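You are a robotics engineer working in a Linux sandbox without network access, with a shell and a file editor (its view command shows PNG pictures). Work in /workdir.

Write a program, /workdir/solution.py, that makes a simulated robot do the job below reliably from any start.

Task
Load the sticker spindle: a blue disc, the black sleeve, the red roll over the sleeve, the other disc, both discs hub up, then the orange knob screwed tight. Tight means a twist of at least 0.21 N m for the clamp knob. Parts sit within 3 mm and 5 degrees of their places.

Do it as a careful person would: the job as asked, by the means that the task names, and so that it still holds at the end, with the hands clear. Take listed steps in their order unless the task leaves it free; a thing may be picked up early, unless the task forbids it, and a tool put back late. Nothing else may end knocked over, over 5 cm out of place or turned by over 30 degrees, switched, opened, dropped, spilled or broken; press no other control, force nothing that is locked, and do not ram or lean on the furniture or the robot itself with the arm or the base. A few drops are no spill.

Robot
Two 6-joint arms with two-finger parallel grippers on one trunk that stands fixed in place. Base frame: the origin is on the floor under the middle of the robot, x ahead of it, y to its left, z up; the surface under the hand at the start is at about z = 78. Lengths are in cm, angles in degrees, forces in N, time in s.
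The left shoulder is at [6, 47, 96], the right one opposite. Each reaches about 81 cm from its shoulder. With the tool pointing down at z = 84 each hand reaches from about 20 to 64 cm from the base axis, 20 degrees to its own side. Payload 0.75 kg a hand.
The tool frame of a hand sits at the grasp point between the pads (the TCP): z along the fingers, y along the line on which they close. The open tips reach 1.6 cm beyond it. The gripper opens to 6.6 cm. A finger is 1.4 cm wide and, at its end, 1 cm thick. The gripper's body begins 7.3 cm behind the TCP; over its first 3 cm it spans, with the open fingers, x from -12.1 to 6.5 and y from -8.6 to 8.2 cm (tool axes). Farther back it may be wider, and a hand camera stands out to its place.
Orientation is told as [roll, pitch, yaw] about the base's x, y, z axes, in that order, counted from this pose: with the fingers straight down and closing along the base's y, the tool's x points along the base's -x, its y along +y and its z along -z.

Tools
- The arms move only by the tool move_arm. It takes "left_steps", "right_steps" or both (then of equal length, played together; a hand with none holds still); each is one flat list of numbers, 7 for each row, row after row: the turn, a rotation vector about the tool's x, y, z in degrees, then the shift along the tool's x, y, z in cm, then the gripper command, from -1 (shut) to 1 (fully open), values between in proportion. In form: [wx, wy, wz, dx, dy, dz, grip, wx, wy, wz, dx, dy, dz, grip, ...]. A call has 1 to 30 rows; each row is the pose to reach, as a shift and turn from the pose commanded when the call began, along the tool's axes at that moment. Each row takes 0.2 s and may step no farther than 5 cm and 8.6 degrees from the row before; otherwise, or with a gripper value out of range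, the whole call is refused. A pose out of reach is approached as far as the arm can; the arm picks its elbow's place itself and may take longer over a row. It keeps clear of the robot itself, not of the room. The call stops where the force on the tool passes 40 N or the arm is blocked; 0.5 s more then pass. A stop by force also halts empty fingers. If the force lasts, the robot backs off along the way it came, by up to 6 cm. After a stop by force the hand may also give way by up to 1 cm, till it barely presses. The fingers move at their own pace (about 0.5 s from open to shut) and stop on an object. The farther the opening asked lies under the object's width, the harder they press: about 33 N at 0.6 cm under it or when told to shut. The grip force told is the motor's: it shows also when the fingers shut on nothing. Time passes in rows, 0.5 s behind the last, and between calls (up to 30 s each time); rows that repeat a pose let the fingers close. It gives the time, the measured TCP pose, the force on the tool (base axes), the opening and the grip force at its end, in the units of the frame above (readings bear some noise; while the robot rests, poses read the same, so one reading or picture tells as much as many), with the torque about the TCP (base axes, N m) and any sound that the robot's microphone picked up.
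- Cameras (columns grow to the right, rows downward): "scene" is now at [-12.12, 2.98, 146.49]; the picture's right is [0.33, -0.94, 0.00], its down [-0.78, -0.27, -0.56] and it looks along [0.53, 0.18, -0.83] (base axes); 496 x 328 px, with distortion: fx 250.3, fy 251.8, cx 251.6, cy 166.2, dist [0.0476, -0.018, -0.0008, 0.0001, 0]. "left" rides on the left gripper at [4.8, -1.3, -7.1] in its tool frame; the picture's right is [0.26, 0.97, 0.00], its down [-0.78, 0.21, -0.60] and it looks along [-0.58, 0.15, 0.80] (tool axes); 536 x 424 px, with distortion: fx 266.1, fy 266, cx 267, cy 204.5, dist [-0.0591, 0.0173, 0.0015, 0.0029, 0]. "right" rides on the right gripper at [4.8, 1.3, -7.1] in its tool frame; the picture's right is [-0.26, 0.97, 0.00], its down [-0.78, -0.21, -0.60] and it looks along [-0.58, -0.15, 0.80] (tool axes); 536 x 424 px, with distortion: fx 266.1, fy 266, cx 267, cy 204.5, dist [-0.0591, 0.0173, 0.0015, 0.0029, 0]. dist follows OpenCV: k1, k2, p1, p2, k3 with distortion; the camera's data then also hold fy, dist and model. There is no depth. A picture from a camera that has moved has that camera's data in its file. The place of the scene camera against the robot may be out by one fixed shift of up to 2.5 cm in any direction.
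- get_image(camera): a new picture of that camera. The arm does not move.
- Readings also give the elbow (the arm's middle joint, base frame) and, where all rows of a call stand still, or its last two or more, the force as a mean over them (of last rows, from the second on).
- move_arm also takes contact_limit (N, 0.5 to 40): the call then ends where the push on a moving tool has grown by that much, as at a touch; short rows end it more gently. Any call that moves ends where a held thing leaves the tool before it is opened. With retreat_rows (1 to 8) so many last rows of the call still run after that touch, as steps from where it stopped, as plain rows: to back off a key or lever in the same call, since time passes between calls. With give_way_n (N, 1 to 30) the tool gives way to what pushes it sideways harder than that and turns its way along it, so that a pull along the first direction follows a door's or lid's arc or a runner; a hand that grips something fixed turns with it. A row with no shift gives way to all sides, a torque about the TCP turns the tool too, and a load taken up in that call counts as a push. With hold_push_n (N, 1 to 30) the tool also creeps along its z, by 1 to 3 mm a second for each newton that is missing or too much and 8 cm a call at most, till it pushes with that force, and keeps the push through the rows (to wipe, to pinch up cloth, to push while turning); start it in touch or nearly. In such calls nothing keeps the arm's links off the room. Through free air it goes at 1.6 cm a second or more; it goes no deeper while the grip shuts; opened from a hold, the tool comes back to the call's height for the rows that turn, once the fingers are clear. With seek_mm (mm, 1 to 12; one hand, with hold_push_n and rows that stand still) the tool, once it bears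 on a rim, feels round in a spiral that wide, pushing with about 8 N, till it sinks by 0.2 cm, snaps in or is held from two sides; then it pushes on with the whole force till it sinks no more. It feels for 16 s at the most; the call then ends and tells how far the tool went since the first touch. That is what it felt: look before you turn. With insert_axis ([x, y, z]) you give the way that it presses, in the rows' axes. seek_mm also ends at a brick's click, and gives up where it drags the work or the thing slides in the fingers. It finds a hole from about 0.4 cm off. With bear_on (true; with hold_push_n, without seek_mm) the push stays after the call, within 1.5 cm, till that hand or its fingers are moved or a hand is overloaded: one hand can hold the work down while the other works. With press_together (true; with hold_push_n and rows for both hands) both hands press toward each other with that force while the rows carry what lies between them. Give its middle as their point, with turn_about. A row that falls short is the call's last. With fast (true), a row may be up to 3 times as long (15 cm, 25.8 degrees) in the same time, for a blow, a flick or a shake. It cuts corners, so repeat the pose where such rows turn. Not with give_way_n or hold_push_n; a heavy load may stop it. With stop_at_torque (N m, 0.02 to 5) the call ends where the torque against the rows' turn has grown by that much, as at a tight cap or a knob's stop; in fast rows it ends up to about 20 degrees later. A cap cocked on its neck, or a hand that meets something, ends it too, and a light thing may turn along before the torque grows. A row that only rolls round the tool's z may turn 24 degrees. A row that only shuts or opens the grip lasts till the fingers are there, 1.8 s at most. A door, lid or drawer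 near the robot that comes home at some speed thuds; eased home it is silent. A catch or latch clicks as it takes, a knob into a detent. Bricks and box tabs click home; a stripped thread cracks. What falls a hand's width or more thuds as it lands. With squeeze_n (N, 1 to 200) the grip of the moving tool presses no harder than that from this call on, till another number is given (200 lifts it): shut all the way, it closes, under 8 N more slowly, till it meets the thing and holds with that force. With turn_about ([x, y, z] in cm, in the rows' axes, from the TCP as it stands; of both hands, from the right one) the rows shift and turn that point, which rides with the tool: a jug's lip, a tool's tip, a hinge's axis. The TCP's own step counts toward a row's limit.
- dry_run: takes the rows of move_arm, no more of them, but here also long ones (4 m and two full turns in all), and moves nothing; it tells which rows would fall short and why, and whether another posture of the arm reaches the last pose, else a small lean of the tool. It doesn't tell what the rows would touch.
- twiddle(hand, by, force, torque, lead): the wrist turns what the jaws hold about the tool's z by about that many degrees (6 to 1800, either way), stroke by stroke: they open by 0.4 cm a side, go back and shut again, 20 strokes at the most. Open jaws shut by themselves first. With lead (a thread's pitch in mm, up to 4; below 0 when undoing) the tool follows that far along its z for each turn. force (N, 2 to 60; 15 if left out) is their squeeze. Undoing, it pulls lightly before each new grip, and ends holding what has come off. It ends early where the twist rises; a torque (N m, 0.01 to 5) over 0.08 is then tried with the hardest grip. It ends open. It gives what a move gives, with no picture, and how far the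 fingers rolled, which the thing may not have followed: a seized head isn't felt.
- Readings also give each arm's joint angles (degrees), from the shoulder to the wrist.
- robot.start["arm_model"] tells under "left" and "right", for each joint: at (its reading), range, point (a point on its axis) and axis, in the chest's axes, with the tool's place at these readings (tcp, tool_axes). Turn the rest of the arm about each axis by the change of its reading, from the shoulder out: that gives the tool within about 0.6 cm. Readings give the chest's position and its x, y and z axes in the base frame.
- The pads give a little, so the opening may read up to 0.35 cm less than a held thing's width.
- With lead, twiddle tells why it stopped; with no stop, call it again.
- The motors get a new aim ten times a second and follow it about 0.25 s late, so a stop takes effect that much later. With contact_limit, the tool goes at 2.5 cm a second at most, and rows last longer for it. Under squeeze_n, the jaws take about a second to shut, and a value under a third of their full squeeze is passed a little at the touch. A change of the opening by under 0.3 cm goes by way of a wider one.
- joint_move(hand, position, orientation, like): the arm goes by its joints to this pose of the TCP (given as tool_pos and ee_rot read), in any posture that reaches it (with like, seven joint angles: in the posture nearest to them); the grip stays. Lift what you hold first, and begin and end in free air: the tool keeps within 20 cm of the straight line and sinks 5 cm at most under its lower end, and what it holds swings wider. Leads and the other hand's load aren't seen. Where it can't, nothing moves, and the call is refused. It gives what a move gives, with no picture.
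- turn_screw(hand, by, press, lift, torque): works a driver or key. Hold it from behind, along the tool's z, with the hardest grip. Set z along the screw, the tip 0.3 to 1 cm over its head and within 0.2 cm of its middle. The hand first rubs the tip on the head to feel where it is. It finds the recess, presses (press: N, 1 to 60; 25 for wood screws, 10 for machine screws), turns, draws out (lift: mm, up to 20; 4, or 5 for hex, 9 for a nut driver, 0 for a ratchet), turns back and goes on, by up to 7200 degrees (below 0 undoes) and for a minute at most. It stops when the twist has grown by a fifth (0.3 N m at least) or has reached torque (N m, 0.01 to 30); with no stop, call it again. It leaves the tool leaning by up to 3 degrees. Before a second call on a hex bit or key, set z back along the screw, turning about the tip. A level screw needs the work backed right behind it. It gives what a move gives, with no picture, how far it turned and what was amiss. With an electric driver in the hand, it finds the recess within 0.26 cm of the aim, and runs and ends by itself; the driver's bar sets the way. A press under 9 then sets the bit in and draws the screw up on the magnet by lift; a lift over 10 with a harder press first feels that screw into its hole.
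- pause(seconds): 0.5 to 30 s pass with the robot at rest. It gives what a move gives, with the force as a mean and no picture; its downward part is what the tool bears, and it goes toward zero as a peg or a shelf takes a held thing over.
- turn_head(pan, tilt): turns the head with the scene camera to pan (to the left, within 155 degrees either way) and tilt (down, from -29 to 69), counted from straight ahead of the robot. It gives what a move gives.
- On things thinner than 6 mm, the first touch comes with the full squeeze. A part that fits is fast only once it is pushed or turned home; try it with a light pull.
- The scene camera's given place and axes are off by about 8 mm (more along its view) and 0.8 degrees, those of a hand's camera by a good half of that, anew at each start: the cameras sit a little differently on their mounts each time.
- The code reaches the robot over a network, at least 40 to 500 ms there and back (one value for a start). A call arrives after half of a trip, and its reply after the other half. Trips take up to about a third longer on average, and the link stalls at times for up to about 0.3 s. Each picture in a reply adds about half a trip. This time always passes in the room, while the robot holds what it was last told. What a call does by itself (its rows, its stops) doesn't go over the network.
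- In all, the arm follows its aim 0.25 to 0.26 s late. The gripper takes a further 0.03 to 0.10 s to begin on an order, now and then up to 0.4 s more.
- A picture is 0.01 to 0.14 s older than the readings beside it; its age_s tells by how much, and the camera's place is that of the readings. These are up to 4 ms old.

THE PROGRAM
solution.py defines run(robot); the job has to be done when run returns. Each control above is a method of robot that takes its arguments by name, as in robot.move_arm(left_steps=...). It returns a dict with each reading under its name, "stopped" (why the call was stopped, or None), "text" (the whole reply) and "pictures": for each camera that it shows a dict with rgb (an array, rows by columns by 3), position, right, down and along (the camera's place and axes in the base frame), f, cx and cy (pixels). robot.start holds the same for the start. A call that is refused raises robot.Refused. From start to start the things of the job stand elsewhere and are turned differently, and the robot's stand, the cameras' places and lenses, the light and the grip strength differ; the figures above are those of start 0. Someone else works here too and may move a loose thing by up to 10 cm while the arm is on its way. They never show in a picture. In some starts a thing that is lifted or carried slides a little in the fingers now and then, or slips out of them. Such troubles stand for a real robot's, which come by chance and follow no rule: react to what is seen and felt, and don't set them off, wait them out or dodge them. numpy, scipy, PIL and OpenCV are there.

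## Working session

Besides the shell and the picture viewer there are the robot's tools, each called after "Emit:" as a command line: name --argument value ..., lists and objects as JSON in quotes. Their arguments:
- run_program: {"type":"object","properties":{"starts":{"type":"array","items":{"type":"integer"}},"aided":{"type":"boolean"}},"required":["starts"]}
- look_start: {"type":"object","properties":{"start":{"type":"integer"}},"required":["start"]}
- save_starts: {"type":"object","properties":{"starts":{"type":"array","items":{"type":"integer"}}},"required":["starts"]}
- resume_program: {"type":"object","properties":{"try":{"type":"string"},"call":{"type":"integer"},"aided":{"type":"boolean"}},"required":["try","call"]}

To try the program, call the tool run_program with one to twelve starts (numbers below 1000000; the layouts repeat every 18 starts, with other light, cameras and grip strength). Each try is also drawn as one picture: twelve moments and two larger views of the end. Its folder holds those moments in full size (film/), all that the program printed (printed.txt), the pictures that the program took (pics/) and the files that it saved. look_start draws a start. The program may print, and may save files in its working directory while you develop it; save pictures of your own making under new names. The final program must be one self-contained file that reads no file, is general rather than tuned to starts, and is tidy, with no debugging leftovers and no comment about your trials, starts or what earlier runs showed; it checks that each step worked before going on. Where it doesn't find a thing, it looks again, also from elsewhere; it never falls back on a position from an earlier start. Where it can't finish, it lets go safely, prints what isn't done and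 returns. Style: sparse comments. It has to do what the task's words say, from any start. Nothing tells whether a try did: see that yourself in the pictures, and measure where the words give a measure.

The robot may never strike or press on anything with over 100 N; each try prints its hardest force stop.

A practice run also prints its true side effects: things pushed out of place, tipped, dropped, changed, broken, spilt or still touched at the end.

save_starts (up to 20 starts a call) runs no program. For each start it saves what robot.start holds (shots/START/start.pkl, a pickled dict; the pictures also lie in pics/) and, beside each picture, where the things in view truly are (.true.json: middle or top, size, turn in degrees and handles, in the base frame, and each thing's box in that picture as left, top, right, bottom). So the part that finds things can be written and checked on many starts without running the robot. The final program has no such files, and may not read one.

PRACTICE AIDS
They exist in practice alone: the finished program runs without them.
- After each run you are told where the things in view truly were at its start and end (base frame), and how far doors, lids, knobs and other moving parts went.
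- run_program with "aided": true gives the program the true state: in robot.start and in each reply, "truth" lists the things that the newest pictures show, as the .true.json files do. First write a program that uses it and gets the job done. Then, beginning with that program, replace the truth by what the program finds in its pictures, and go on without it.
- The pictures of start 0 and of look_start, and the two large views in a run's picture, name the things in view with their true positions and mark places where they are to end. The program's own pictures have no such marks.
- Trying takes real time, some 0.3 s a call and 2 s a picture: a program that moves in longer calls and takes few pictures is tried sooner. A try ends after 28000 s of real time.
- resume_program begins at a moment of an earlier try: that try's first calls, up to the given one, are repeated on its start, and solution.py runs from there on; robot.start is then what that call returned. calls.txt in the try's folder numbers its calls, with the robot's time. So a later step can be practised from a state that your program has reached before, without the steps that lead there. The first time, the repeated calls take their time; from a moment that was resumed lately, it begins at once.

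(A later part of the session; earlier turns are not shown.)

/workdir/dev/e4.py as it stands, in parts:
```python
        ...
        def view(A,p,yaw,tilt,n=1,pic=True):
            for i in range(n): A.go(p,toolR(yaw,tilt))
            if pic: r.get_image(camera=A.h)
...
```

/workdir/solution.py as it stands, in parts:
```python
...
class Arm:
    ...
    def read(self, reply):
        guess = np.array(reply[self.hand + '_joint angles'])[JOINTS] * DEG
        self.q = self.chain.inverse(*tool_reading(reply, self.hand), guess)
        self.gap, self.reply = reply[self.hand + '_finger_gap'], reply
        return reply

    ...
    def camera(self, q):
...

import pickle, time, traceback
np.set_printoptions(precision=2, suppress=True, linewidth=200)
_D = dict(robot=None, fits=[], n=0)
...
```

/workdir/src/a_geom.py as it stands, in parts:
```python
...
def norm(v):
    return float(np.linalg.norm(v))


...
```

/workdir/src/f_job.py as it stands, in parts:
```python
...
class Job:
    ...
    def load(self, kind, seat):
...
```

View /workdir/runs/013_start9/film.png

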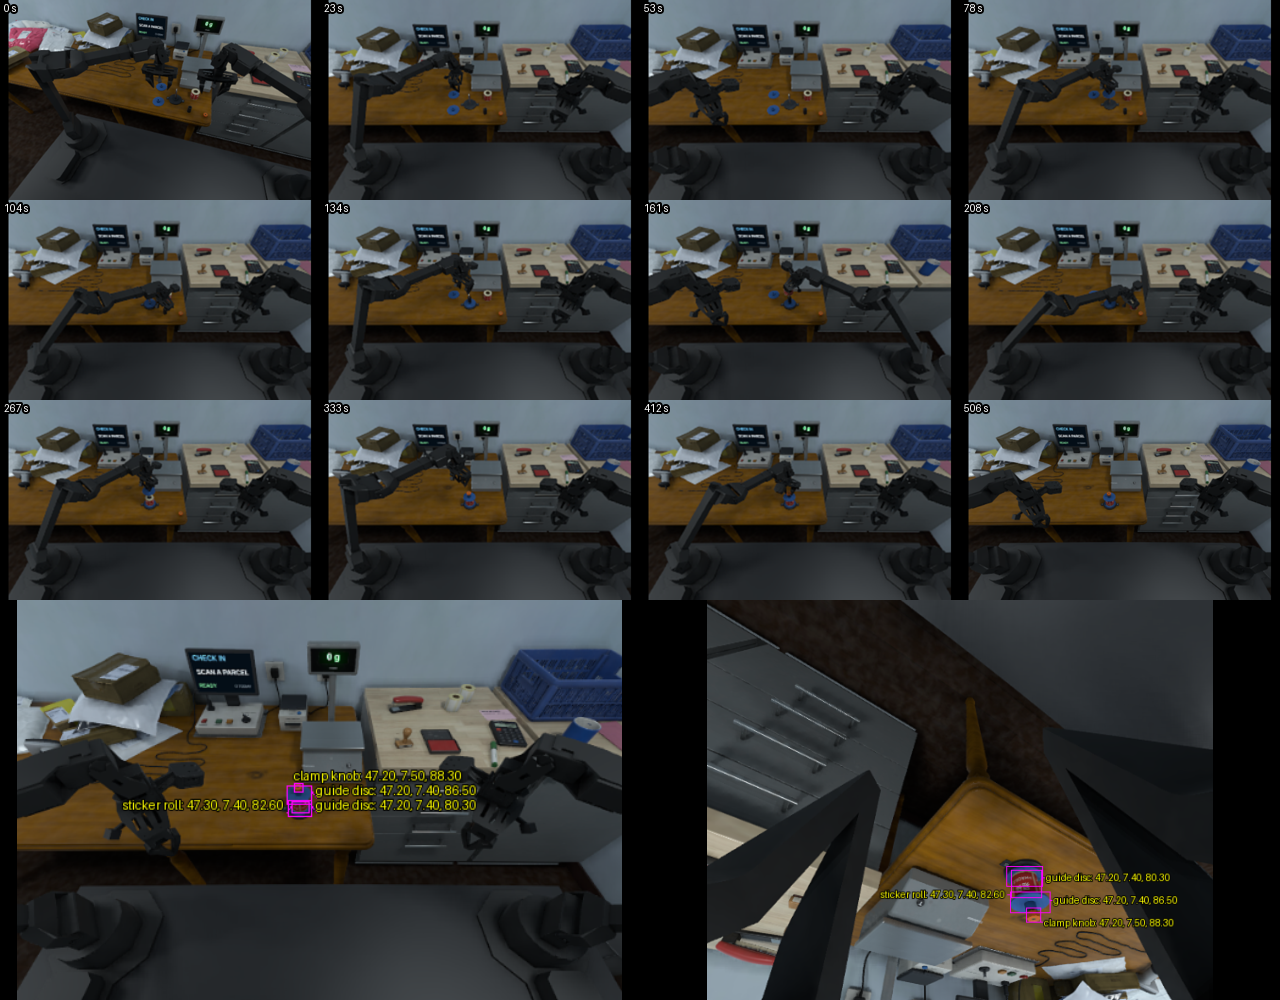

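```bash
cd /workdir && for s in 14 5 7; do echo == $s; grep -vE "(loose|fitted) q|overview|hover|True$" runs/013_start$s/printed.txt | awk '/in hand/{ if (match($0,/\] \[[^]]*\] \[/)) {print substr($0,1,150)}; next} {print substr($0,1,130)}' | grep -vE "in hand (disc|sleeve)" ; done
```

```text
== 14
[15 36]    surprise 3.9 spindle
[17 39]    surprise 6.9 spindle
[17 39]    surprise 5.8 disc
[17 39]    surprise 5.7 disc
[17 39]    surprise 6.1 knob
[19 44]    surprise 4.3 spindle
[19 44]    surprise 4.5 sleeve
[19 44]    surprise 4.3 disc
[21 47]    surprise 5.6 spindle
[23 50]    surprise 4.8 spindle
[23 50] route disc 0.00 left [  0.   -30.65 -39.52] None
[26 59]    surprise 4.0 spindle
[40 78]   lower 9.95 [0.17 0.02 9.88] [3.3, -2.3, 3.4] None
[42 82]   lower 1.95 [0.04 0.01 1.86] [1.9, -3.6, 2.6] None
[43 83]   lower 1.35 [0.02 0.05 1.44] [4.5, -4.7, 9.8] None
[49 90] seat disc [0.   0.   1.28]
[49 90] route sleeve 0.00 left [  0.   -37.61 -39.63] None
[65 112]   lower 9.95 [ 0.16 -0.01 10.04] [10.7, -8.5, 0.9] None
[67 117]   lower 3.75 [-0.09 -0.04  3.64] [2.9, -2.4, 3.8] None
[68 118]   lower 3.15 [0.01 0.03 3.28] [2.4, -2.3, 9.5] None
[74 124] seat sleeve [0.   0.   3.13]
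[74 124] route roll 3.16 left [ 36.   -47.4  -39.64] None
[78 130] AGAIN roll
[82 141]   right roll lost q 0.96 cover 1.00 [2.76 3.95 0.05]
[82 141] route roll 2.19 left [ 30.   -51.68 -39.69] None
[85 150]    surprise 3.5 roll
[93 161] in hand roll q 0.83 cover 1.00 [1.86 0.04 4.8 ] [-0.09  0.05  0.09] [-0.29 -1.07  0.02] gap 6.6
[96 165] in hand roll q 0.88 cover 0.80 [1.96 0.   4.74] [ 0.1   0.   -0.06] [-0.26 -0.6   0.02] gap 5.37
[99 170] in hand roll q 0.87 cover 0.80 [1.98 0.02 4.74] [-0.04  0.04  0.03] [-0.44 -0.47  0.03] gap 5.37
[105 176] in hand roll q 0.87 cover 0.80 [1.97 0.01 4.74] [-0.04  0.03  0.02] [-0.32 -0.52  0.02] gap 5.37
[106 178]   lower 9.95 [ 0.07 -0.11  9.98] [1.3, -0.9, 1.9] None
[107 178] in hand roll q 0.84 cover 0.80 [2.   0.05 4.69] [-0.01  0.08 -0.03] [-0.82 -0.46  0.05] gap 5.37
[108 180]   lower 8.55 [-0.01 -0.04  8.55] [0.6, -1.0, 2.9] None
[110 181] in hand roll q 0.87 cover 0.82 [1.96 0.01 4.75] [-0.04 -0.05  0.06] [ 0.44 -0.1  -0.03] gap 5.41
[111 183]   lower 6.75 [ 0.31 -0.26  7.61] [2.2, 0.1, 11.8] None
[112 185]   lower 6.75 [ 0.37 -0.31  7.55] [-5.9, 5.0, 11.7] None
[113 195] STOP stopped in row 3 (left hand): it sank and bears again, or is held from two sides; the commanded pose is now the mea
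[113 195]   felt [-0.09 -0.04  3.28]
[114 195] in hand roll q 0.86 cover 0.74 [ 2.13 -0.    4.64] [ 0.15 -0.05 -0.1 ] [ 0.63  2.13 -0.04] gap 5.38
[115 197]   lower 2.38 [-0.12  0.21  2.  ] [2.6, -1.2, 3.3] None
[116 197] in hand roll q 0.86 cover 0.73 [ 2.16 -0.01  4.6 ] [ 0.04 -0.01 -0.03] [ 0.02  0.37 -0.  ] gap 5.38
[120 202] seat roll [0.   0.   1.71]
[120 202] route disc 0.00 left [  0.   -12.83 -39.82] None
[139 230]   lower 9.95 [-0.01  0.09  9.91] [3.5, -3.2, 2.3] None
[141 232]   lower 8.15 [-0.01 -0.13  8.18] [2.5, -1.9, 2.2] None
[142 234]   lower 7.55 [-0.01 -0.05  7.61] [4.2, -4.3, 8.1] None
[148 240] seat disc [0.   0.   7.48]
[148 240] route knob 0.02 left [  0.   -11.85 -39.87] None
[155 251] in hand knob q 0.88 cover 1.00 [-0.06  0.08  2.7 ] [-0.09  0.06  0.24] [0.32 2.9  0.  ] gap 4.74
[158 254] in hand knob q 0.84 cover 0.92 [-0.09  0.04  2.68] [ 0.05  0.04 -0.02] [0.5  2.92 0.  ] gap 2.69
[161 259] in hand knob q 0.80 cover 0.90 [-0.14  0.07  2.7 ] [0.03 0.02 0.02] [-0.25  1.62  0.  ] gap 2.61
[167 266] in hand knob q 0.80 cover 0.92 [-0.1   0.05  2.7 ] [ 0.08 -0.01 -0.  ] [0.27 2.69 0.  ] gap 2.61
[168 268]   lower 10.20 [-0.1   0.11 10.49] [5.7, -5.3, 13.4] None
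[169 270]   lower 10.20 [-0.01  0.03 10.49] [-8.5, 7.1, 5.0] None
[170 288] STOP None ['the left tool went since the first touch: [0.02, -0.01, -0.07]']
[170 288]   felt [ 0.25 -0.14  9.6 ]
[171 288] in hand knob q 0.85 cover 0.90 [-0.    0.05  2.62] [ 0.17 -0.01 -0.08] [0.17 5.5  0.01] gap 2.62
[172 288] in hand knob q 0.83 cover 0.88 [0.04 0.04 2.54] [ 0.04 -0.01 -0.08] [ 0.05 -0.7  -0.  ] gap 2.62
[178 295] seat knob [0.   0.   9.85]
[185 312] stroke 319 level 9.76 twist 0.080 2.7 [-0.04 -0.08 11.83]
[191 326] stroke 319 level 9.68 twist 0.040 2.65 [-0.09 -0.07 11.53]
[197 340] stroke 319 level 9.59 twist 0.049 2.65 [ 0.02 -0.09 11.43]
[204 355] stroke 318 level 9.50 twist 0.041 2.69 [-0.02 -0.1  11.34]
[211 371] stroke 318 level 9.41 twist 0.001 2.62 [-0.21 -0.02 11.41]
[217 385] stroke 319 level 9.35 twist 0.022 2.71 [ 0.   -0.07 11.31]
[220 388] cinch [-0.   -0.01] 0.04
[227 402] STOP stopped in row 17 (left hand): the torque grew by the amount asked; the commanded pose is now the measured one ['st
[227 402] stroke 233 level 9.35 twist -0.090 2.72 [ 0.05 -0.02 11.32]
[236 412] cinch [0.07 0.14 0.15 0.16 0.17 0.23 0.28 0.37] 0.04
[241 421] seat knob [0.   0.   9.27]
The spindle is loaded.
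== 5
[17 38]    surprise 3.7 spindle
[21 46] route disc 0.02 right [ 0.   46.1  47.67] None
[42 78]   lower 9.95 [-0.01  0.01 10.03] [-0.1, 2.0, 2.6] None
[44 83]   lower 1.95 [0.03 0.03 1.97] [2.0, 1.5, 2.0] None
[45 84]   lower 1.35 [0.01 0.02 1.44] [0.3, 1.0, 6.7] None
[51 92] seat disc [0.   0.   1.47]
[51 92] route sleeve 0.00 right [ 0.   27.3  47.62] None
[55 98] AGAIN sleeve
[59 104]   right sleeve lost q 0.29 cover 1.00 [-3.66  9.76  0.04]
[59 104]   right sleeve lost q 0.27 cover 1.00 [-2.41  0.02 -0.04]
[59 104]   right sleeve lost q 0.20 cover 0.92 [-0.86 12.07 -0.01]
[64 112]   right sleeve lost q 0.46 cover 0.46 [13.37 -8.02 -0.03]
[64 112]   right sleeve lost q 0.96 cover 1.00 [ 4.62  1.01 -0.03]
[64 112] route sleeve 0.08 right [ 0.    0.63 47.59] None
[68 118] AGAIN sleeve
[72 125]   right sleeve lost q 0.46 cover 0.63 [13.16 -8.15 -0.02]
[72 125]   right sleeve lost q 0.88 cover 1.00 [3.55 1.15 0.02]
[72 125] route sleeve 0.08 right [ 0.    0.62 47.58] None
[76 131] AGAIN sleeve
[80 137]   right sleeve lost q 0.39 cover 0.58 [13.38 -8.35 -0.  ]
[80 137]   right sleeve lost q 0.84 cover 1.00 [3.5  1.1  0.03]
[80 137] route sleeve 0.08 right [ 0.    0.57 47.58] None
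[97 161]   lower 9.95 [0.07 0.08 9.73] [2.2, 1.2, 3.1] None
[99 164]   lower 3.75 [0.   0.01 3.81] [-0.9, 0.6, 6.2] None
[100 166]   lower 3.15 [0.05 0.01 3.28] [0.2, 0.7, 14.5] None
[106 174] seat sleeve [0.   0.   3.16]
[106 174] route roll 0.00 right [ 0.   42.58 47.58] None
[114 185] in hand roll q 0.89 cover 0.89 [0.48 0.08 4.81] [ 0.16 -0.01 -0.12] [-0.43  2.37  0.01] gap 6.62
[117 188] in hand roll q 0.89 cover 0.77 [0.54 0.02 4.82] [0.06 0.02 0.  ] [-0.42  2.5   0.  ] gap 5.35
[120 194] in hand roll q 0.91 cover 0.79 [0.48 0.03 4.85] [-0.06  0.01  0.03] [-0.27 -0.51  0.  ] gap 5.35
[126 200] in hand roll q 0.81 cover 0.79 [ 0.25 -0.    4.92] [-0.29 -0.    0.07] [ 0.66 -3.96 -0.04] gap 5.35
[128 201] in hand roll q 0.81 cover 0.79 [ 0.26 -0.02  4.91] [ 0.01 -0.01 -0.01] [ 0.15  0.08 -0.02] gap 5.35
[129 204]   lower 9.95 [ 0.07  0.02 10.06] [1.0, 1.7, 3.4] None
[130 204] in hand roll q 0.81 cover 0.78 [ 0.26 -0.02  4.91] [ 0.01 -0.01 -0.  ] [ 0.16  0.14 -0.01] gap 5.35
[131 206]   lower 8.55 [0.02 0.02 8.57] [2.4, 1.4, 2.0] None
[133 207] in hand roll q 0.81 cover 0.78 [ 0.26 -0.02  4.91] [ 0.01 -0.02  0.  ] [ 0.17  0.12 -0.01] gap 5.35
[134 210]   lower 6.75 [-0.1  -0.07  6.68] [1.7, 1.4, 1.9] None
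[135 210] in hand roll q 0.81 cover 0.79 [ 0.26 -0.02  4.91] [ 0.01 -0.02  0.  ] [ 0.22  0.12 -0.02] gap 5.35
[136 213]   lower 2.38 [ 0.08 -0.16  2.3 ] [1.2, 2.9, 1.6] None
[137 214]   lower 1.78 [0.13 0.05 1.93] [-7.0, -7.9, 3.9] None
[138 214] in hand roll q 0.81 cover 0.68 [ 0.25 -0.02  4.91] [-0.   -0.02  0.  ] [ 0.2  -0.   -0.01] gap 5.35
[142 220] seat roll [0.   0.   1.83]
[142 220] route disc 1.06 left [  6.   -94.81 -63.42] [30.   -1.   78.01]
[158 251]   lower 1.95 [ 0.23 -0.11  2.03] [1.0, -2.9, 2.7] None
[160 253]   lower -0.05 [0.08 0.06 0.05] [2.6, -3.2, 10.7] None
[162 257] route disc 0.00 right [ 0.   62.39 47.88] None
[179 284]   lower 9.95 [-0.01  0.13  9.85] [1.5, 0.6, 2.7] None
[181 286]   lower 8.15 [ 0.05 -0.04  8.13] [0.7, 1.8, 2.6] None
[182 287]   lower 7.55 [0.01 0.   7.66] [1.9, 2.1, 6.0] None
[188 296] seat disc [0.   0.   7.55]
[188 296] route knob 1.36 right [ 12.   145.57  47.87] None
[195 308] in hand knob q 0.82 cover 1.00 [ 0.17 -0.1   2.64] [ 0.02 -0.1   0.09] [-0.16  2.42  0.01] gap 4.81
[198 313] in hand knob q 0.83 cover 0.90 [ 0.1  -0.07  2.56] [ 0.   -0.07 -0.1 ] [-0.14  1.52  0.  ] gap 2.7
[201 320] in hand knob q 0.81 cover 0.90 [ 0.18 -0.06  2.48] [ 0.12  0.01 -0.09] [0.09 2.04 0.  ] gap 2.7
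[203 321] in hand knob q 0.80 cover 0.93 [ 0.08 -0.09  2.66] [-0.04 -0.03  0.17] [-0.3   2.13  0.01] gap 2.7
[204 321] in hand knob q 0.84 cover 0.92 [ 0.09 -0.09  2.62] [ 0.06  0.   -0.05] [-0.01  1.72  0.  ] gap 2.7
[205 324]   lower 10.20 [ 0.06  0.18 10.54] [0.6, 0.7, 12.3] None
[206 325]   lower 10.20 [ 0.15  0.05 10.  ] [3.1, 3.8, 4.2] None
[207 325] in hand knob q 0.80 cover 0.92 [ 0.1  -0.08  2.61] [ 0.06  0.01 -0.03] [-0.2   1.9   0.01] gap 2.7
[208 325] in hand knob q 0.80 cover 0.93 [ 0.09 -0.08  2.64] [0.04 0.   0.02] [-0.34  2.26  0.01] gap 2.7
[213 333] seat knob [0.   0.   9.94]
[220 349] stroke 319 level 9.85 twist 0.041 2.69 [ 0.05  0.12 11.82]
[227 364] stroke 319 level 9.76 twist 0.051 2.75 [ 0.03  0.12 11.7 ]
[233 379] stroke 318 level 9.67 twist -0.005 2.65 [ 0.04  0.14 11.7 ]
[239 392] stroke 319 level 9.58 twist 0.039 2.69 [ 0.01 -0.01 11.64]
[246 408] stroke 318 level 9.50 twist 0.057 2.7 [ 0.02  0.05 11.4 ]
[252 423] stroke 319 level 9.41 twist 0.023 2.67 [ 0.02  0.09 11.76]
[259 438] STOP stopped in row 18 (right hand): the torque grew by the amount asked; the commanded pose is now the measured one ['s
[259 438] stroke 274 level 9.35 twist -0.210 2.67 [-0.01  0.15 11.53]
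[263 443] cinch [0.21 0.25 0.33] 0.04
[268 453] seat knob [0.   0.   9.33]
The spindle is loaded.
== 7
[21 53] route disc 0.09 right [ 6.   60.38 46.73] None
[29 72] STOP stopped in row 1 (right hand): the force on the tool changed by as much as was asked; the commanded pose now lies on 
Trying again: the fingers met something above the disc
[30 75] route disc 0.09 right [ 6.   60.33 46.83] None
[50 104]   lower 9.95 [-0.19 -0.06  9.89] [1.5, 1.9, 3.3] None
[52 109]   lower 1.95 [0.05 0.05 1.94] [0.4, 1.9, 2.6] None
[53 110]   lower 1.35 [0.07 0.05 1.39] [0.5, 0.7, 7.6] None
[59 118] seat disc [0.   0.   1.52]
[59 118] route sleeve 0.08 right [ 0.   24.71 46.84] None
[76 147]   lower 9.95 [ 0.12  0.03 10.03] [2.0, 2.6, 3.8] None
[78 152]   lower 3.75 [-0.07  0.05  3.85] [0.9, 0.7, 4.5] None
[79 153]   lower 3.15 [-0.02  0.05  3.3 ] [1.3, 3.0, 12.3] None
[85 160] seat sleeve [0.   0.   3.09]
[85 160] route roll 0.00 right [ 0.   33.83 46.82] None
[93 174] in hand roll q 0.87 cover 0.90 [ 0.31 -0.    4.85] [ 0.15  0.03 -0.09] [-0.18  2.5  -0.  ] gap 6.61
[96 179] in hand roll q 0.85 cover 0.77 [0.31 0.02 4.79] [-0.    0.02 -0.06] [-0.21  2.78  0.01] gap 5.38
[99 185] in hand roll q 0.78 cover 0.79 [-0.04 -0.01  4.92] [-0.36 -0.03  0.13] [ 0.63 -4.35 -0.05] gap 5.38
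[101 188] in hand roll q 0.79 cover 0.80 [-0.06 -0.03  4.92] [-0.02 -0.01  0.  ] [ 0.13 -0.17 -0.01] gap 5.38
[102 191]   lower 9.95 [ 0.02 -0.08  9.72] [-6.3, -5.3, -1.3] None
[103 191] in hand roll q 0.77 cover 0.80 [-0.05 -0.03  4.92] [-0.01 -0.02 -0.  ] [ 0.15 -0.1  -0.01] gap 5.38
[104 195]   lower 8.55 [ 0.14 -0.2   8.4 ] [10.4, 12.0, -1.3] None
[107 198] in hand roll q 0.77 cover 0.80 [-0.09 -0.02  4.93] [-0.05 -0.01  0.01] [ 0.06 -0.49 -0.  ] gap 5.37
[108 202]   lower 6.75 [0.18 0.13 7.57] [1.1, -0.1, 11.5] None
[109 203]   lower 6.75 [0.37 0.26 7.52] [5.8, 3.0, 19.9] None
[110 215] STOP stopped in row 3 (right hand): it sank and bears again, or is held from two sides; the commanded pose is now the me
[110 215]   felt [0.36 0.16 1.9 ]
[111 215] in hand roll q 0.81 cover 0.68 [0.08 0.   4.9 ] [ 0.12  0.02 -0.03] [-0.2   1.57  0.01] gap 5.34
[112 215] in hand roll q 0.81 cover 0.68 [0.1  0.01 4.89] [ 0.02  0.01 -0.01] [-0.06  0.17 -0.01] gap 5.34
[116 222] seat roll [0.   0.   1.89]
[116 222] route disc 2.14 left [ 24.   -40.15 -56.85] None
[138 261]   lower 9.95 [-0.   -0.08 10.76] [7.8, -12.0, 1.2] None
[139 264] STOP stopped in row 4 (left hand): the force on the tool changed by as much as was asked; the commanded pose now lies on
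[139 264]   lower 9.95 [-0.04  0.2   9.33] [-3.2, 5.1, -1.4] stopped in row 4 (left hand): the force on the tool changed by as muc
[141 267]   lower 8.15 [-0.06  0.07  8.03] [1.9, -2.7, 1.6] None
[142 269]   lower 7.55 [0.05 0.02 7.53] [7.7, -10.7, 2.6] None
[149 279] seat disc [0.   0.   7.67]
[149 279] route knob 1.33 right [  6.   144.75  46.94] None
[152 289]    surprise 3.5 knob
[159 301] in hand knob q 0.83 cover 1.00 [ 0.04 -0.04  2.18] [ 0.02 -0.02  0.1 ] [-0.56  1.67  0.01] gap 4.8
[162 305] in hand knob q 0.88 cover 0.80 [-0.03 -0.03  2.24] [-0.02 -0.03  0.05] [-0.44  1.02  0.  ] gap 2.62
[166 314] in hand knob q 0.92 cover 0.80 [-0.01 -0.06  2.28] [ 0.05 -0.01  0.03] [0.02 1.9  0.  ] gap 2.62
[168 316] in hand knob q 0.92 cover 0.80 [-0.01 -0.07  2.29] [ 0.06 -0.01  0.  ] [ 0.25  2.16 -0.  ] gap 2.62
[169 319]   lower 10.20 [ 0.05  0.05 10.42] [2.8, 2.4, 3.0] None
[170 320]   lower 10.20 [ 0.03  0.08 10.26] [0.3, 2.3, 2.8] None
[171 320] in hand knob q 0.88 cover 0.82 [-0.01 -0.06  2.3 ] [ 0.05 -0.    0.  ] [0.01 2.15 0.  ] gap 2.62
[172 320] in hand knob q 0.90 cover 0.80 [-0.02 -0.06  2.3 ] [ 0.05 -0.   -0.01] [0.08 1.92 0.  ] gap 2.62
[177 328] seat knob [0.   0.   9.78]
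[179 332] seat knob [0.   0.   9.85]
[185 350] stroke 319 level 9.76 twist 0.045 2.71 [-0.02  0.05 11.83]
[192 367] stroke 319 level 9.68 twist 0.038 2.67 [-0.04 -0.03 11.18]
[198 382] stroke 319 level 9.59 twist 0.036 2.68 [-0.02  0.03 11.56]
[204 397] stroke 319 level 9.50 twist 0.029 2.68 [-0.04 -0.01 11.37]
[210 412] stroke 319 level 9.41 twist 0.032 2.65 [-0.03  0.05 11.35]
[217 430] stroke 319 level 9.35 twist 0.032 2.73 [-0.08 -0.05 11.44]
[220 434] cinch [0.01 0.01] 0.03622421329964416
[227 450] STOP stopped in row 17 (right hand): the torque grew by the amount asked; the commanded pose is now the measured one ['s
[227 450] stroke 244 level 9.35 twist -0.136 2.7 [-0.15  0.14 11.25]
[234 460] cinch [0.14 0.22 0.2  0.19 0.3  0.34] 0.03622421329964416
[239 470] seat knob [0.  0.  9.3]
The spindle is loaded.
```

```bash
cd /workdir && cat dev/show.py dev/tdet.py; nproc; free -g | head -2; du -sh runs; df -h . | tail -1
```

```text
import sys,pickle,cv2,numpy as np
run=sys.argv[1]; import glob; d=glob.glob(f'/workdir/runs/{run}*')[0]
L=pickle.load(open(d+'/log.pkl','rb')); F=pickle.load(open(d+'/fits.pkl','rb')); ims=[]
ids=[int(a) for a in sys.argv[2:]]; k=1 if len(ids)>4 else 1.5
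for i in ids:
    while not L[i][2].get('pictures'): i+=1
    p=list(L[i][2]['pictures'].values())[0]; im=np.zeros((424,536,3),np.uint8); a=p['rgb'][:424,:536,::-1]; im[:a.shape[0],:a.shape[1]]=(255*(a/255.)**.8)
    im=cv2.resize(im,None,fx=k,fy=k,interpolation=cv2.INTER_CUBIC)
    for n,name,P,T,U in F:
        if n==i:
            for q,u in zip(P,U):
                if np.abs(q).max()<2000: cv2.circle(im,tuple(np.rint((q+.5)*k-.5).astype(int)),1,(0,255,0) if u else (0,0,255),-1)
    cv2.putText(im,str(i),(4,20),0,.7,(0,255,255),2); ims.append(im)
c=3 if len(ids)>4 else 2
while len(ims)%c: ims.append(ims[0]*0)
cv2.imwrite('/workdir/dev/z.png',np.vstack([np.hstack(ims[i:i+c]) for i in range(0,len(ims),c)]))
import pickle,json,glob,time,sys
exec(open('/workdir/src/a_geom.py').read()+open('/workdir/src/b_vision.py').read())
np.set_printoptions(precision=2,suppress=True,linewidth=200)
NAMES={'guide disc':'disc','core sleeve':'sleeve','sticker roll':'roll','clamp knob':'knob'}
SP={0:(42.2,2.5),1:(42.2,-7.5),7:(42.2,-7.5),8:(42.2,-7.5),2:(47.2,7.5),9:(47.2,7.5),3:(37.2,-2.5),4:(37.2,-2.5),16:(37.2,-2.5),5:(37.2,-12.5),10:(37.2,-12.5),6:(37.2,12.5),17:(37.2,12.5),11:(42.2,2.5),15:(42.2,2.5),12:(42.2,-2.5),13:(37.2,2.5),14:(47.2,12.5)}
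def truth(n):
    T={}
    for f in glob.glob(f'/workdir/shots/{n%18}/pics/*.true.json')+glob.glob(f'/workdir/shots/{n%18+18}/pics/*.true.json'):
        for t in json.load(open(f))['things']:
            if t['name'] in NAMES: T[(NAMES[t['name']],tuple(t['centre'][:2]))]=1
    return list(T)+[('spindle',SP[n%18])]
if __name__=='__main__':
  for n in range(36):
    st=pickle.load(open(f'/workdir/shots/{n}/start.pkl','rb')); T=truth(n); t=time.time()
    v=View(st['pictures']['scene']); s=''
    for k in SHAPES:
        C=candidates(v,k,np.array([40,0,78.]),48,.1); s+=' | '+k[:2]
        for sc,p in C:
            d=min(norm(p[:2]-np.array(q)) for kk,q in T if kk==k)
            s+=' %.2f'%sc if d<3.5 else ' [%.2f %d,%d]'%(sc,p[0],p[1])
    print(n,s,'%.1f'%(time.time()-t))
2
               total        used        free      shared  buff/cache   available
Mem:               3           0           3           0           0           3
471M	runs
/dev/vda        252G  2.2G   79G   3% /
```

```bash
cd /workdir && grep -E "^\[(5[0-9]|6[0-9]|7[0-9]|8[0-9]) " runs/013_start5/printed.txt | grep -E "sleeve" | cut -c1-150; python dev/show.py 013_start5 53 55 59 64 66 68
```

```text
[51 92]   right sleeve loose q 0.99 cover 1.00 [ 0.05 -0.05 -0.09]
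[51 92] route sleeve 0.00 right [ 0.   27.3  47.62] None
[53 95]   right sleeve loose q 0.30 cover 1.00 [-0.52  0.12 -0.05]
[53 95]   right sleeve loose q 0.23 cover 0.70 [ -3.05 -10.06  -0.02]
[53 95]   right sleeve loose q 0.29 cover 0.64 [-6.9   8.08  0.06]
[55 98]   right sleeve loose q 0.22 cover 1.00 [ 4.34 -8.81  0.25]
[55 98]   right sleeve loose q 0.35 cover 0.30 [-5.31 10.69  0.06]
[55 98]   right sleeve loose q 0.12 cover 0.86 [-5.47  8.46 -0.18]
[55 98] AGAIN sleeve
[59 104]   right sleeve lost q 0.29 cover 1.00 [-3.66  9.76  0.04]
[59 104]   right sleeve lost q 0.27 cover 1.00 [-2.41  0.02 -0.04]
[59 104]   right sleeve lost q 0.20 cover 0.92 [-0.86 12.07 -0.01]
[64 112]   right sleeve lost q 0.46 cover 0.46 [13.37 -8.02 -0.03]
[64 112]   right sleeve lost q 0.96 cover 1.00 [ 4.62  1.01 -0.03]
[64 112] route sleeve 0.08 right [ 0.    0.63 47.59] None
[66 115]   right sleeve loose q 0.22 cover 1.00 [-0.91 10.53 -0.08]
[66 115]   right sleeve loose q 0.84 cover 1.00 [-0.01  0.03  0.03]
[68 118]   right sleeve loose q 0.66 cover 1.00 [-0.04  0.05  0.03]
[68 118]   right sleeve loose q 0.21 cover 0.82 [-0.76 10.33 -0.11]
[68 118]   right sleeve loose q 0.12 cover 1.00 [ 2.38 -0.64  0.1 ]
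[68 118] AGAIN sleeve
[72 125]   right sleeve lost q 0.46 cover 0.63 [13.16 -8.15 -0.02]
[72 125]   right sleeve lost q 0.88 cover 1.00 [3.55 1.15 0.02]
[72 125] route sleeve 0.08 right [ 0.    0.62 47.58] None
[74 128]   right sleeve loose q 0.24 cover 1.00 [-0.31  0.34  0.02]
[74 128]   right sleeve loose q 0.26 cover 1.00 [-0.8  10.32 -0.07]
[74 128]   right sleeve loose q 0.21 cover 0.92 [ 0.87 11.42 -0.08]
[76 131]   right sleeve loose q 0.28 cover 1.00 [-0.43  0.35 -0.2 ]
[76 131]   right sleeve loose q 0.24 cover 0.66 [-0.03 10.84  0.17]
[76 131]   right sleeve loose q 0.13 cover 1.00 [-1.37  9.33 -0.09]
[76 131] AGAIN sleeve
[80 137]   right sleeve lost q 0.39 cover 0.58 [13.38 -8.35 -0.  ]
[80 137]   right sleeve lost q 0.84 cover 1.00 [3.5  1.1  0.03]
[80 137] route sleeve 0.08 right [ 0.    0.57 47.58] None
[82 140]   right sleeve loose q 0.20 cover 1.00 [-0.86 10.52 -0.04]
[82 140]   right sleeve loose q 0.84 cover 1.00 [-0.04  0.02  0.04]
[84 143]   right sleeve loose q 0.89 cover 1.00 [-0.03 -0.    0.04]
[87 147] in hand sleeve q 0.95 cover 1.00 [0.26 0.01 4.23] [ 0.02 -0.01 -0.07] [ 0.23 -0.36  0.  ] gap 4.4
```

View /workdir/dev/z.png

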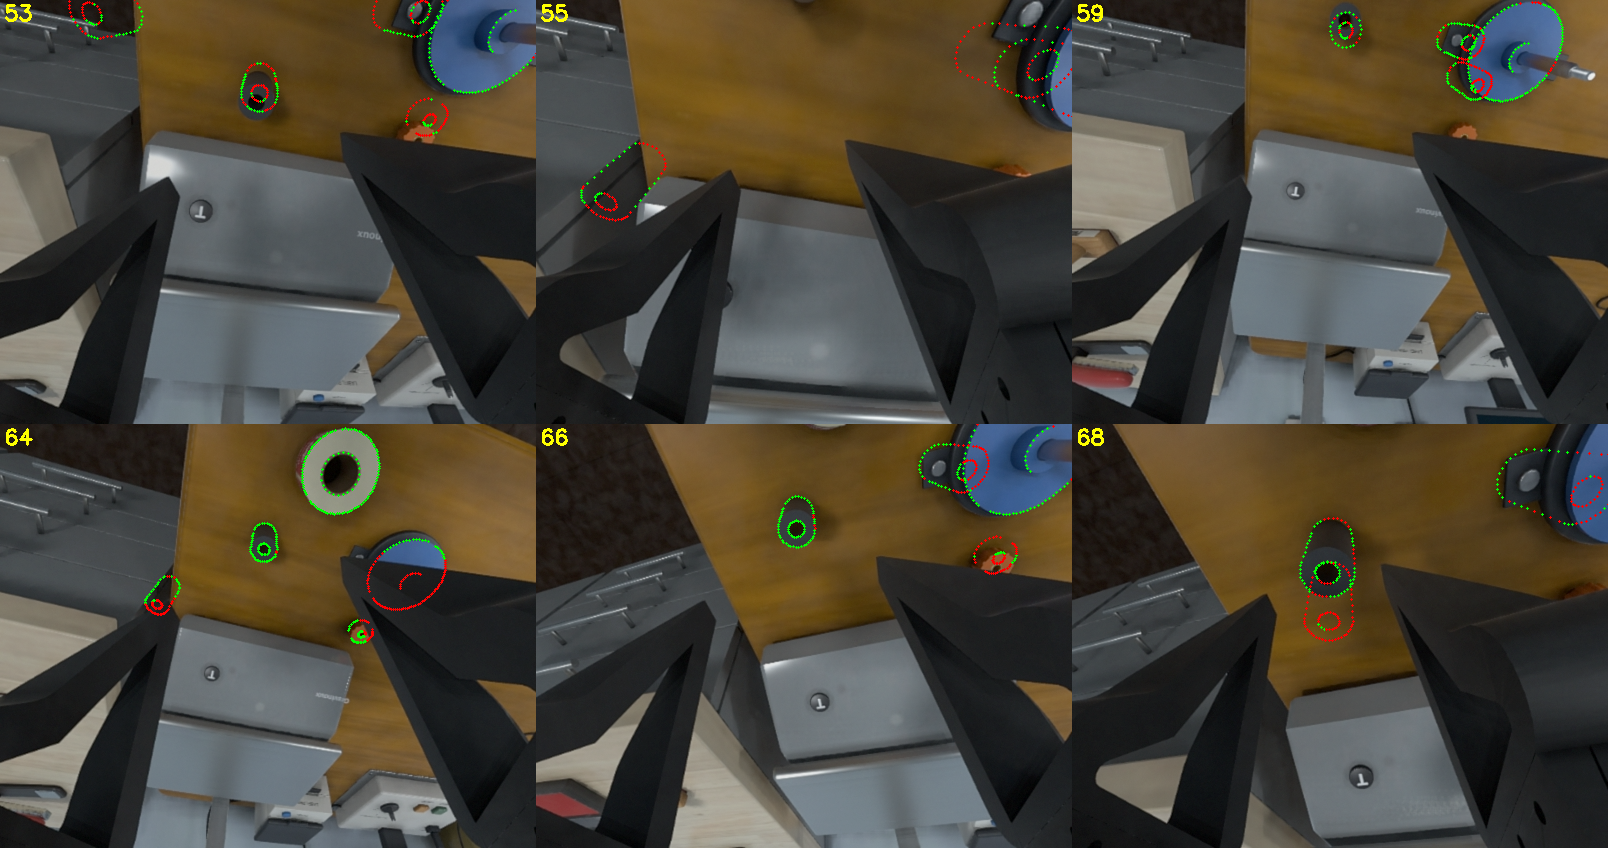

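```bash
cd /workdir && cat > dev/zoom.py <<'E'
import sys,pickle,cv2,numpy as np,glob
# zoom.py run:call[:kind] ...   close-up round the last fit of each picture, raw and overlaid
ims=[];cache={}
for a in sys.argv[1:]:
    run,i,*kind=a.split(':'); i=int(i); d=glob.glob(f'/workdir/runs/{run}*')[0]
    if d not in cache: cache={d:(pickle.load(open(d+'/log.pkl','rb')),pickle.load(open(d+'/fits.pkl','rb')))}
    L,F=cache[d]
    while not L[i][2].get('pictures'): i+=1
    rgb=list(L[i][2]['pictures'].values())[0]['rgb']
    n,name,P,T,U=[f for f in F if f[0]==i and (not kind or f[1]==kind[0])][-1]
    c=(P.min(0)+P.max(0))/2; h=(P.max(0)-P.min(0)).max()*.68; S=400; k=S/2/h
    M=np.array([[k,0,S/2-k*c[0]],[0,k,S/2-k*c[1]]],np.float32)
    im=cv2.warpAffine(np.ascontiguousarray((255*(rgb[...,::-1]/255.)**.7).astype(np.uint8)),M,(S,S),flags=cv2.INTER_CUBIC)
    for q,t,u in zip(P,T,U):
        cv2.circle(im,tuple(np.rint(M@[*q,1]).astype(int)),1,(0,255,0) if u and np.linalg.norm(q-t)<1.1 else (255,0,255),-1)
    cv2.putText(im,a,(4,20),0,.6,(0,255,255),1); ims.append(im)
while len(ims)%4: ims.append(ims[0]*0)
cv2.imwrite('/workdir/dev/z.png',np.vstack([np.hstack(ims[i:i+4]) for i in range(0,len(ims),4)]))
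E
python dev/zoom.py 013_start9:88 013_start9:106 013_start9:123 013_start9:138 013_start5:114 013_start5:120 013_start5:126 013_start5:142:roll 013_start5:195 013_start5:204 013_start9:187 013_start9:300:knob
```

```text
Traceback (most recent call last):
  File "/workdir/dev/zoom.py", line 10, in <module>
    n,name,P,T,U=[f for f in F if f[0]==i and (not kind or f[1]==kind[0])][-1]
                 ~~~~~~~~~~~~~~~~~~~~~~~~~~~~~~~~~~~~~~~~~~~~~~~~~~~~~~~~~^^^^
IndexError: list index out of range
```

View /workdir/dev/z.png

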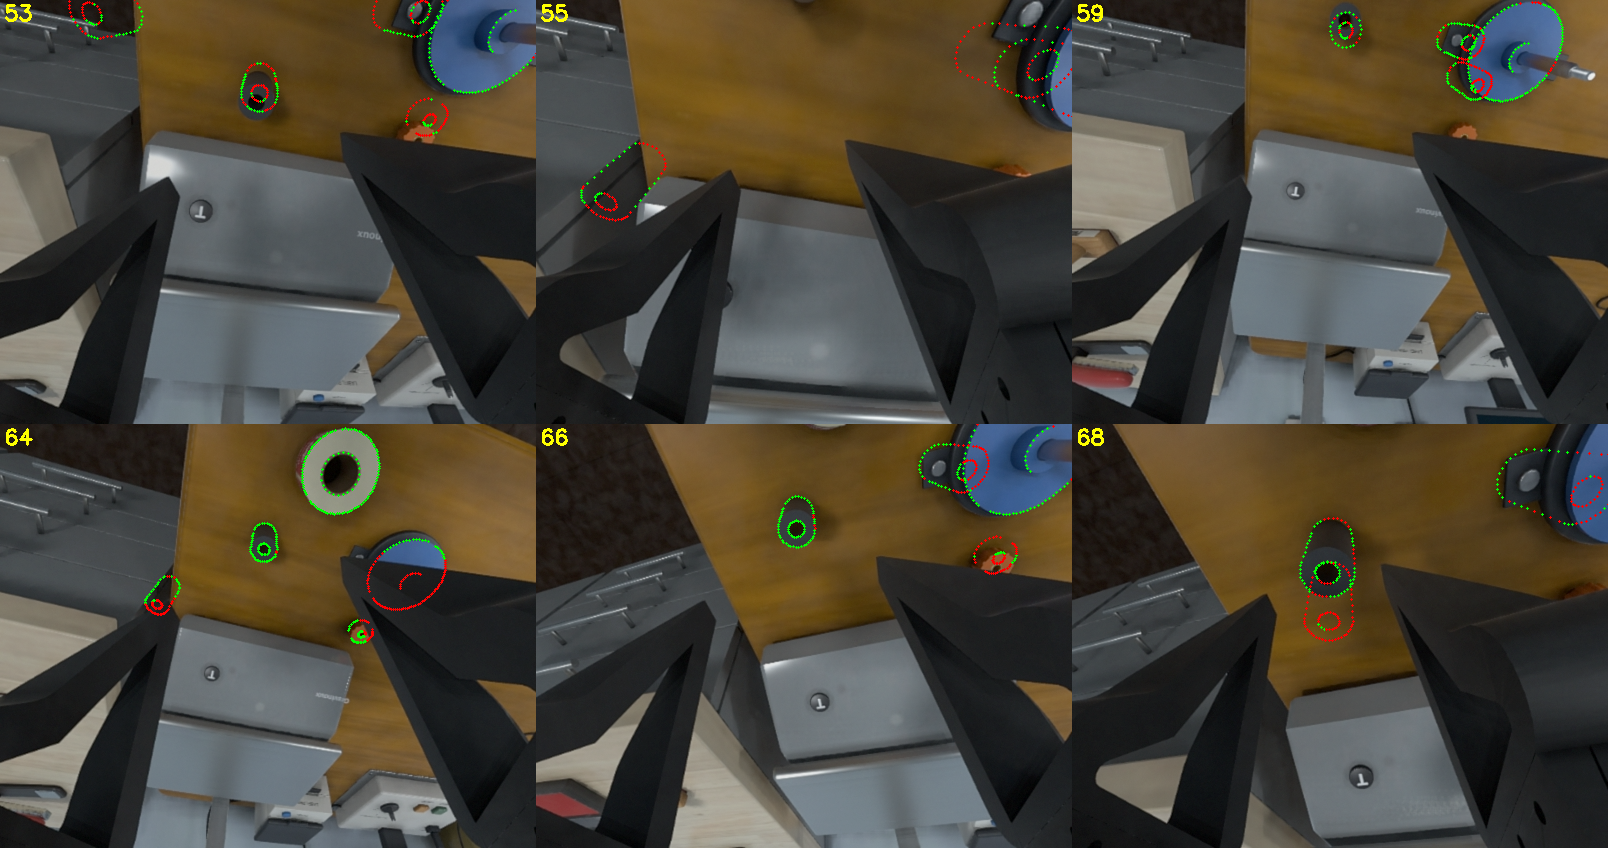

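```bash
cd /workdir && sed -i 's/trace(\x27 \x27, arm.hand, thing.kind,/trace(arm.hand, thing.kind,/' src/f_job.py && python dev/zoom.py 013_start9:88 013_start9:106 013_start9:123 013_start9:138 013_start5:114 013_start5:120 013_start5:126 013_start5:138 013_start5:195 013_start5:204 013_start9:187 013_start9:300
```

```text
(no output)
```

View /workdir/dev/z.png

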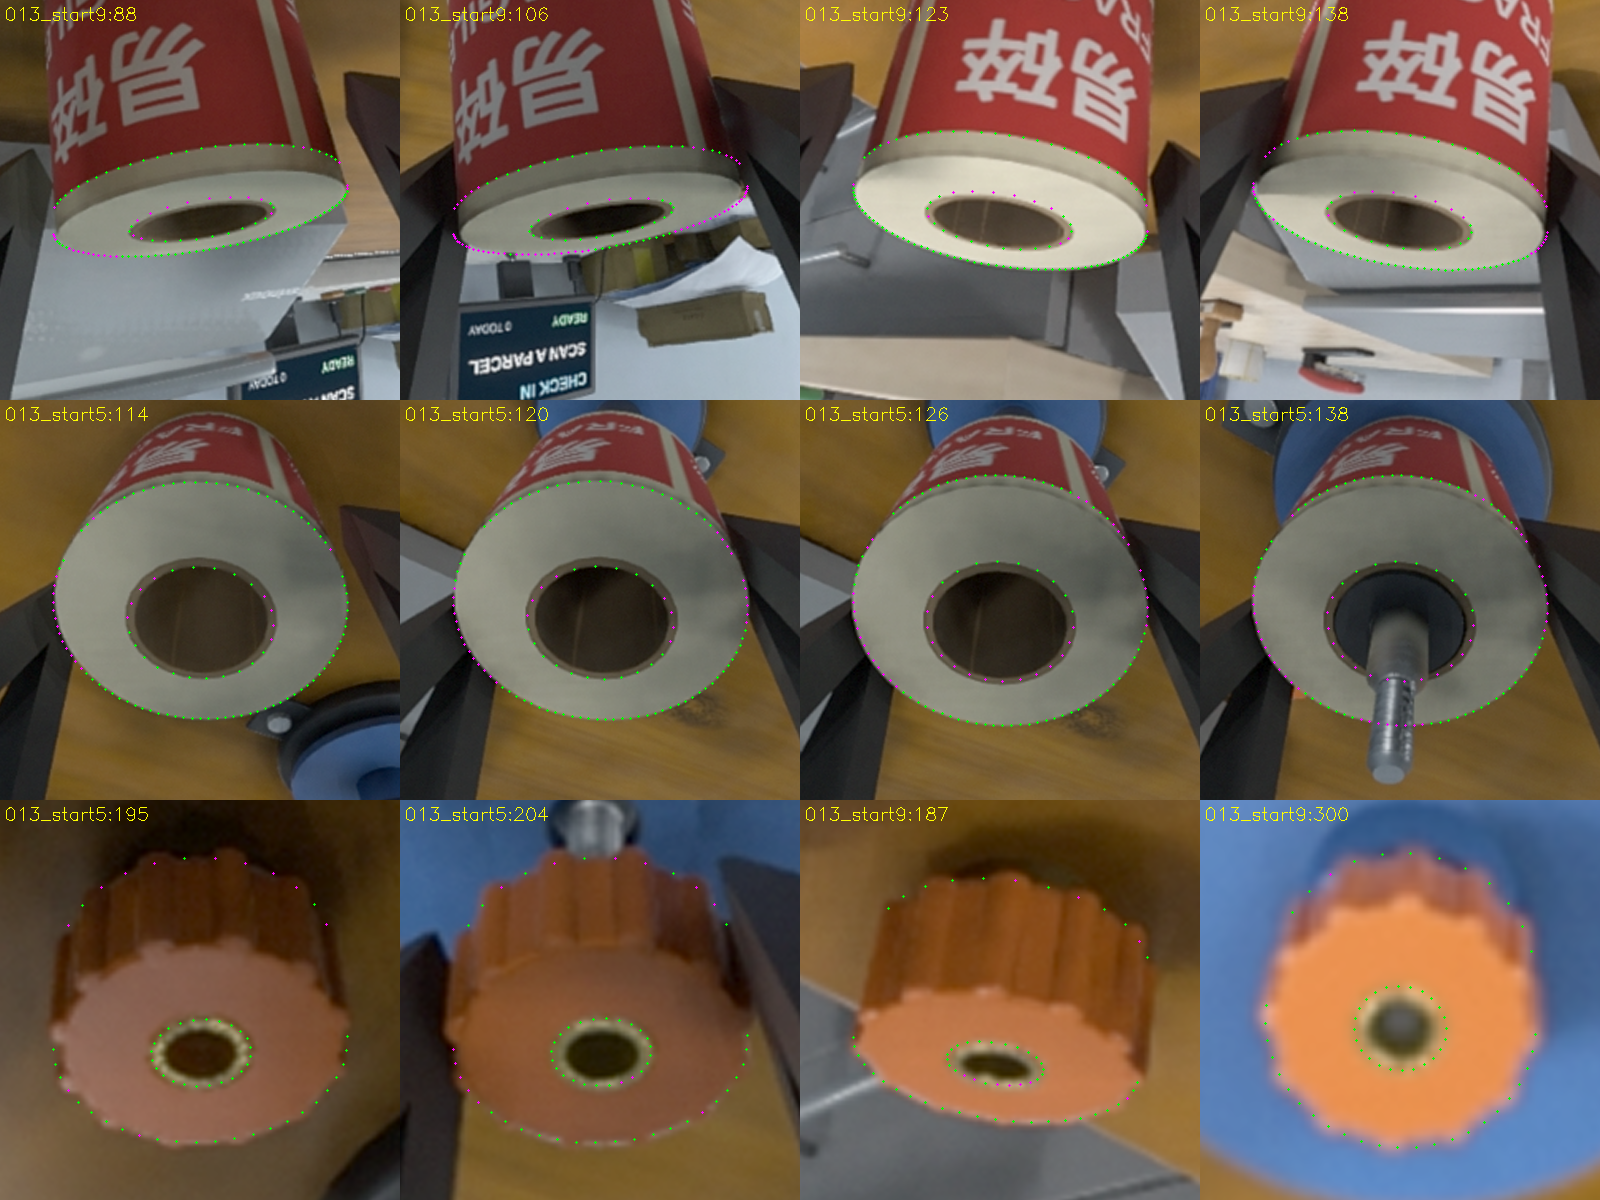

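```bash
cd /workdir && cp -r src src_v1 && cat > dev/replay.py <<'E'
import sys,pickle,glob,numpy as np,io,contextlib
# replays a try with its own solution.py; dumps every good fit with its picture
def replay(d):
    L=pickle.load(open(d+'/log.pkl','rb')); src=open(d+'/solution.py').read().split('\nimport pickle, time, traceback')[0]
    G={}; out=[]
    class R:
        Refused=KeyError; start=L[0][2]; i=0
        def __getattr__(s,n):
            def f(**k):
                R.i+=1; assert L[R.i][0]==n,(R.i,n,L[R.i][0]); return L[R.i][2]
            return f
    def trace(*a,fit=None,view=None):
        if fit is None or fit.quality<.7: return
        fr=sys._getframe(1).f_locals; job=fr['self']; th=fr.get('thing') or fr['part']; arm=fr['arm']
        i=R.i
        while not L[i][2].get('pictures'): i-=1
        inhand=a[0]=='in hand'
        out.append(dict(call=i,kind=th.kind,state=th.state,inhand=inhand,q=view.q.copy(),arm=arm,gap=arm.gap,thing=th,place=None if th.place is None else th.index,origin=fit.origin,axes=fit.axes,vp=view.p.copy(),vR=view.R.copy(),pic=list(L[i][2]['pictures'].values())[0],blind=view.blind.copy(),job=job))
    G['trace']=trace; exec(src,G)
    with contextlib.redirect_stdout(io.StringIO()):
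        try: G['run'](R())
        except (AssertionError,IndexError) as e: print(e,file=sys.stderr)
    for o in out:
        arm,job=o.pop('arm'),o.pop('job'); o.pop('thing')
        p,Rc,_,tp,tR=arm.camera(o['q'])
        if o['inhand']: o['origin']=tp+tR@o['origin']; o['axes']=tR@o['axes']
        else: o['origin']=p+Rc@o['vR'].T@(o['origin']-o['vp']); o['axes']=Rc@o['vR'].T@o['axes']
        o.update(vp=p,vR=Rc,tp=tp,tR=tR,table=job.table,spindle=job.spindle.foot,foot=job.survey.x[o['place']] if o['place'] is not None else None,run=d.split('/')[-1])
    return out
if __name__=='__main__':
    A=[]
    for r in sys.argv[2:]:
        for d in glob.glob(f'/workdir/runs/{r}*'): o=replay(d); print(d,len(o)); A+=o
    pickle.dump(A,open(sys.argv[1],'wb'))
E
time python dev/replay.py dev/fits013.pkl 013_
```

```text
/workdir/runs/013_start14 119
/workdir/runs/013_start7 117
/workdir/runs/013_start9 122
/workdir/runs/013_start5 137
real	1m22.341s
user	1m19.906s
sys	0m2.368s
```

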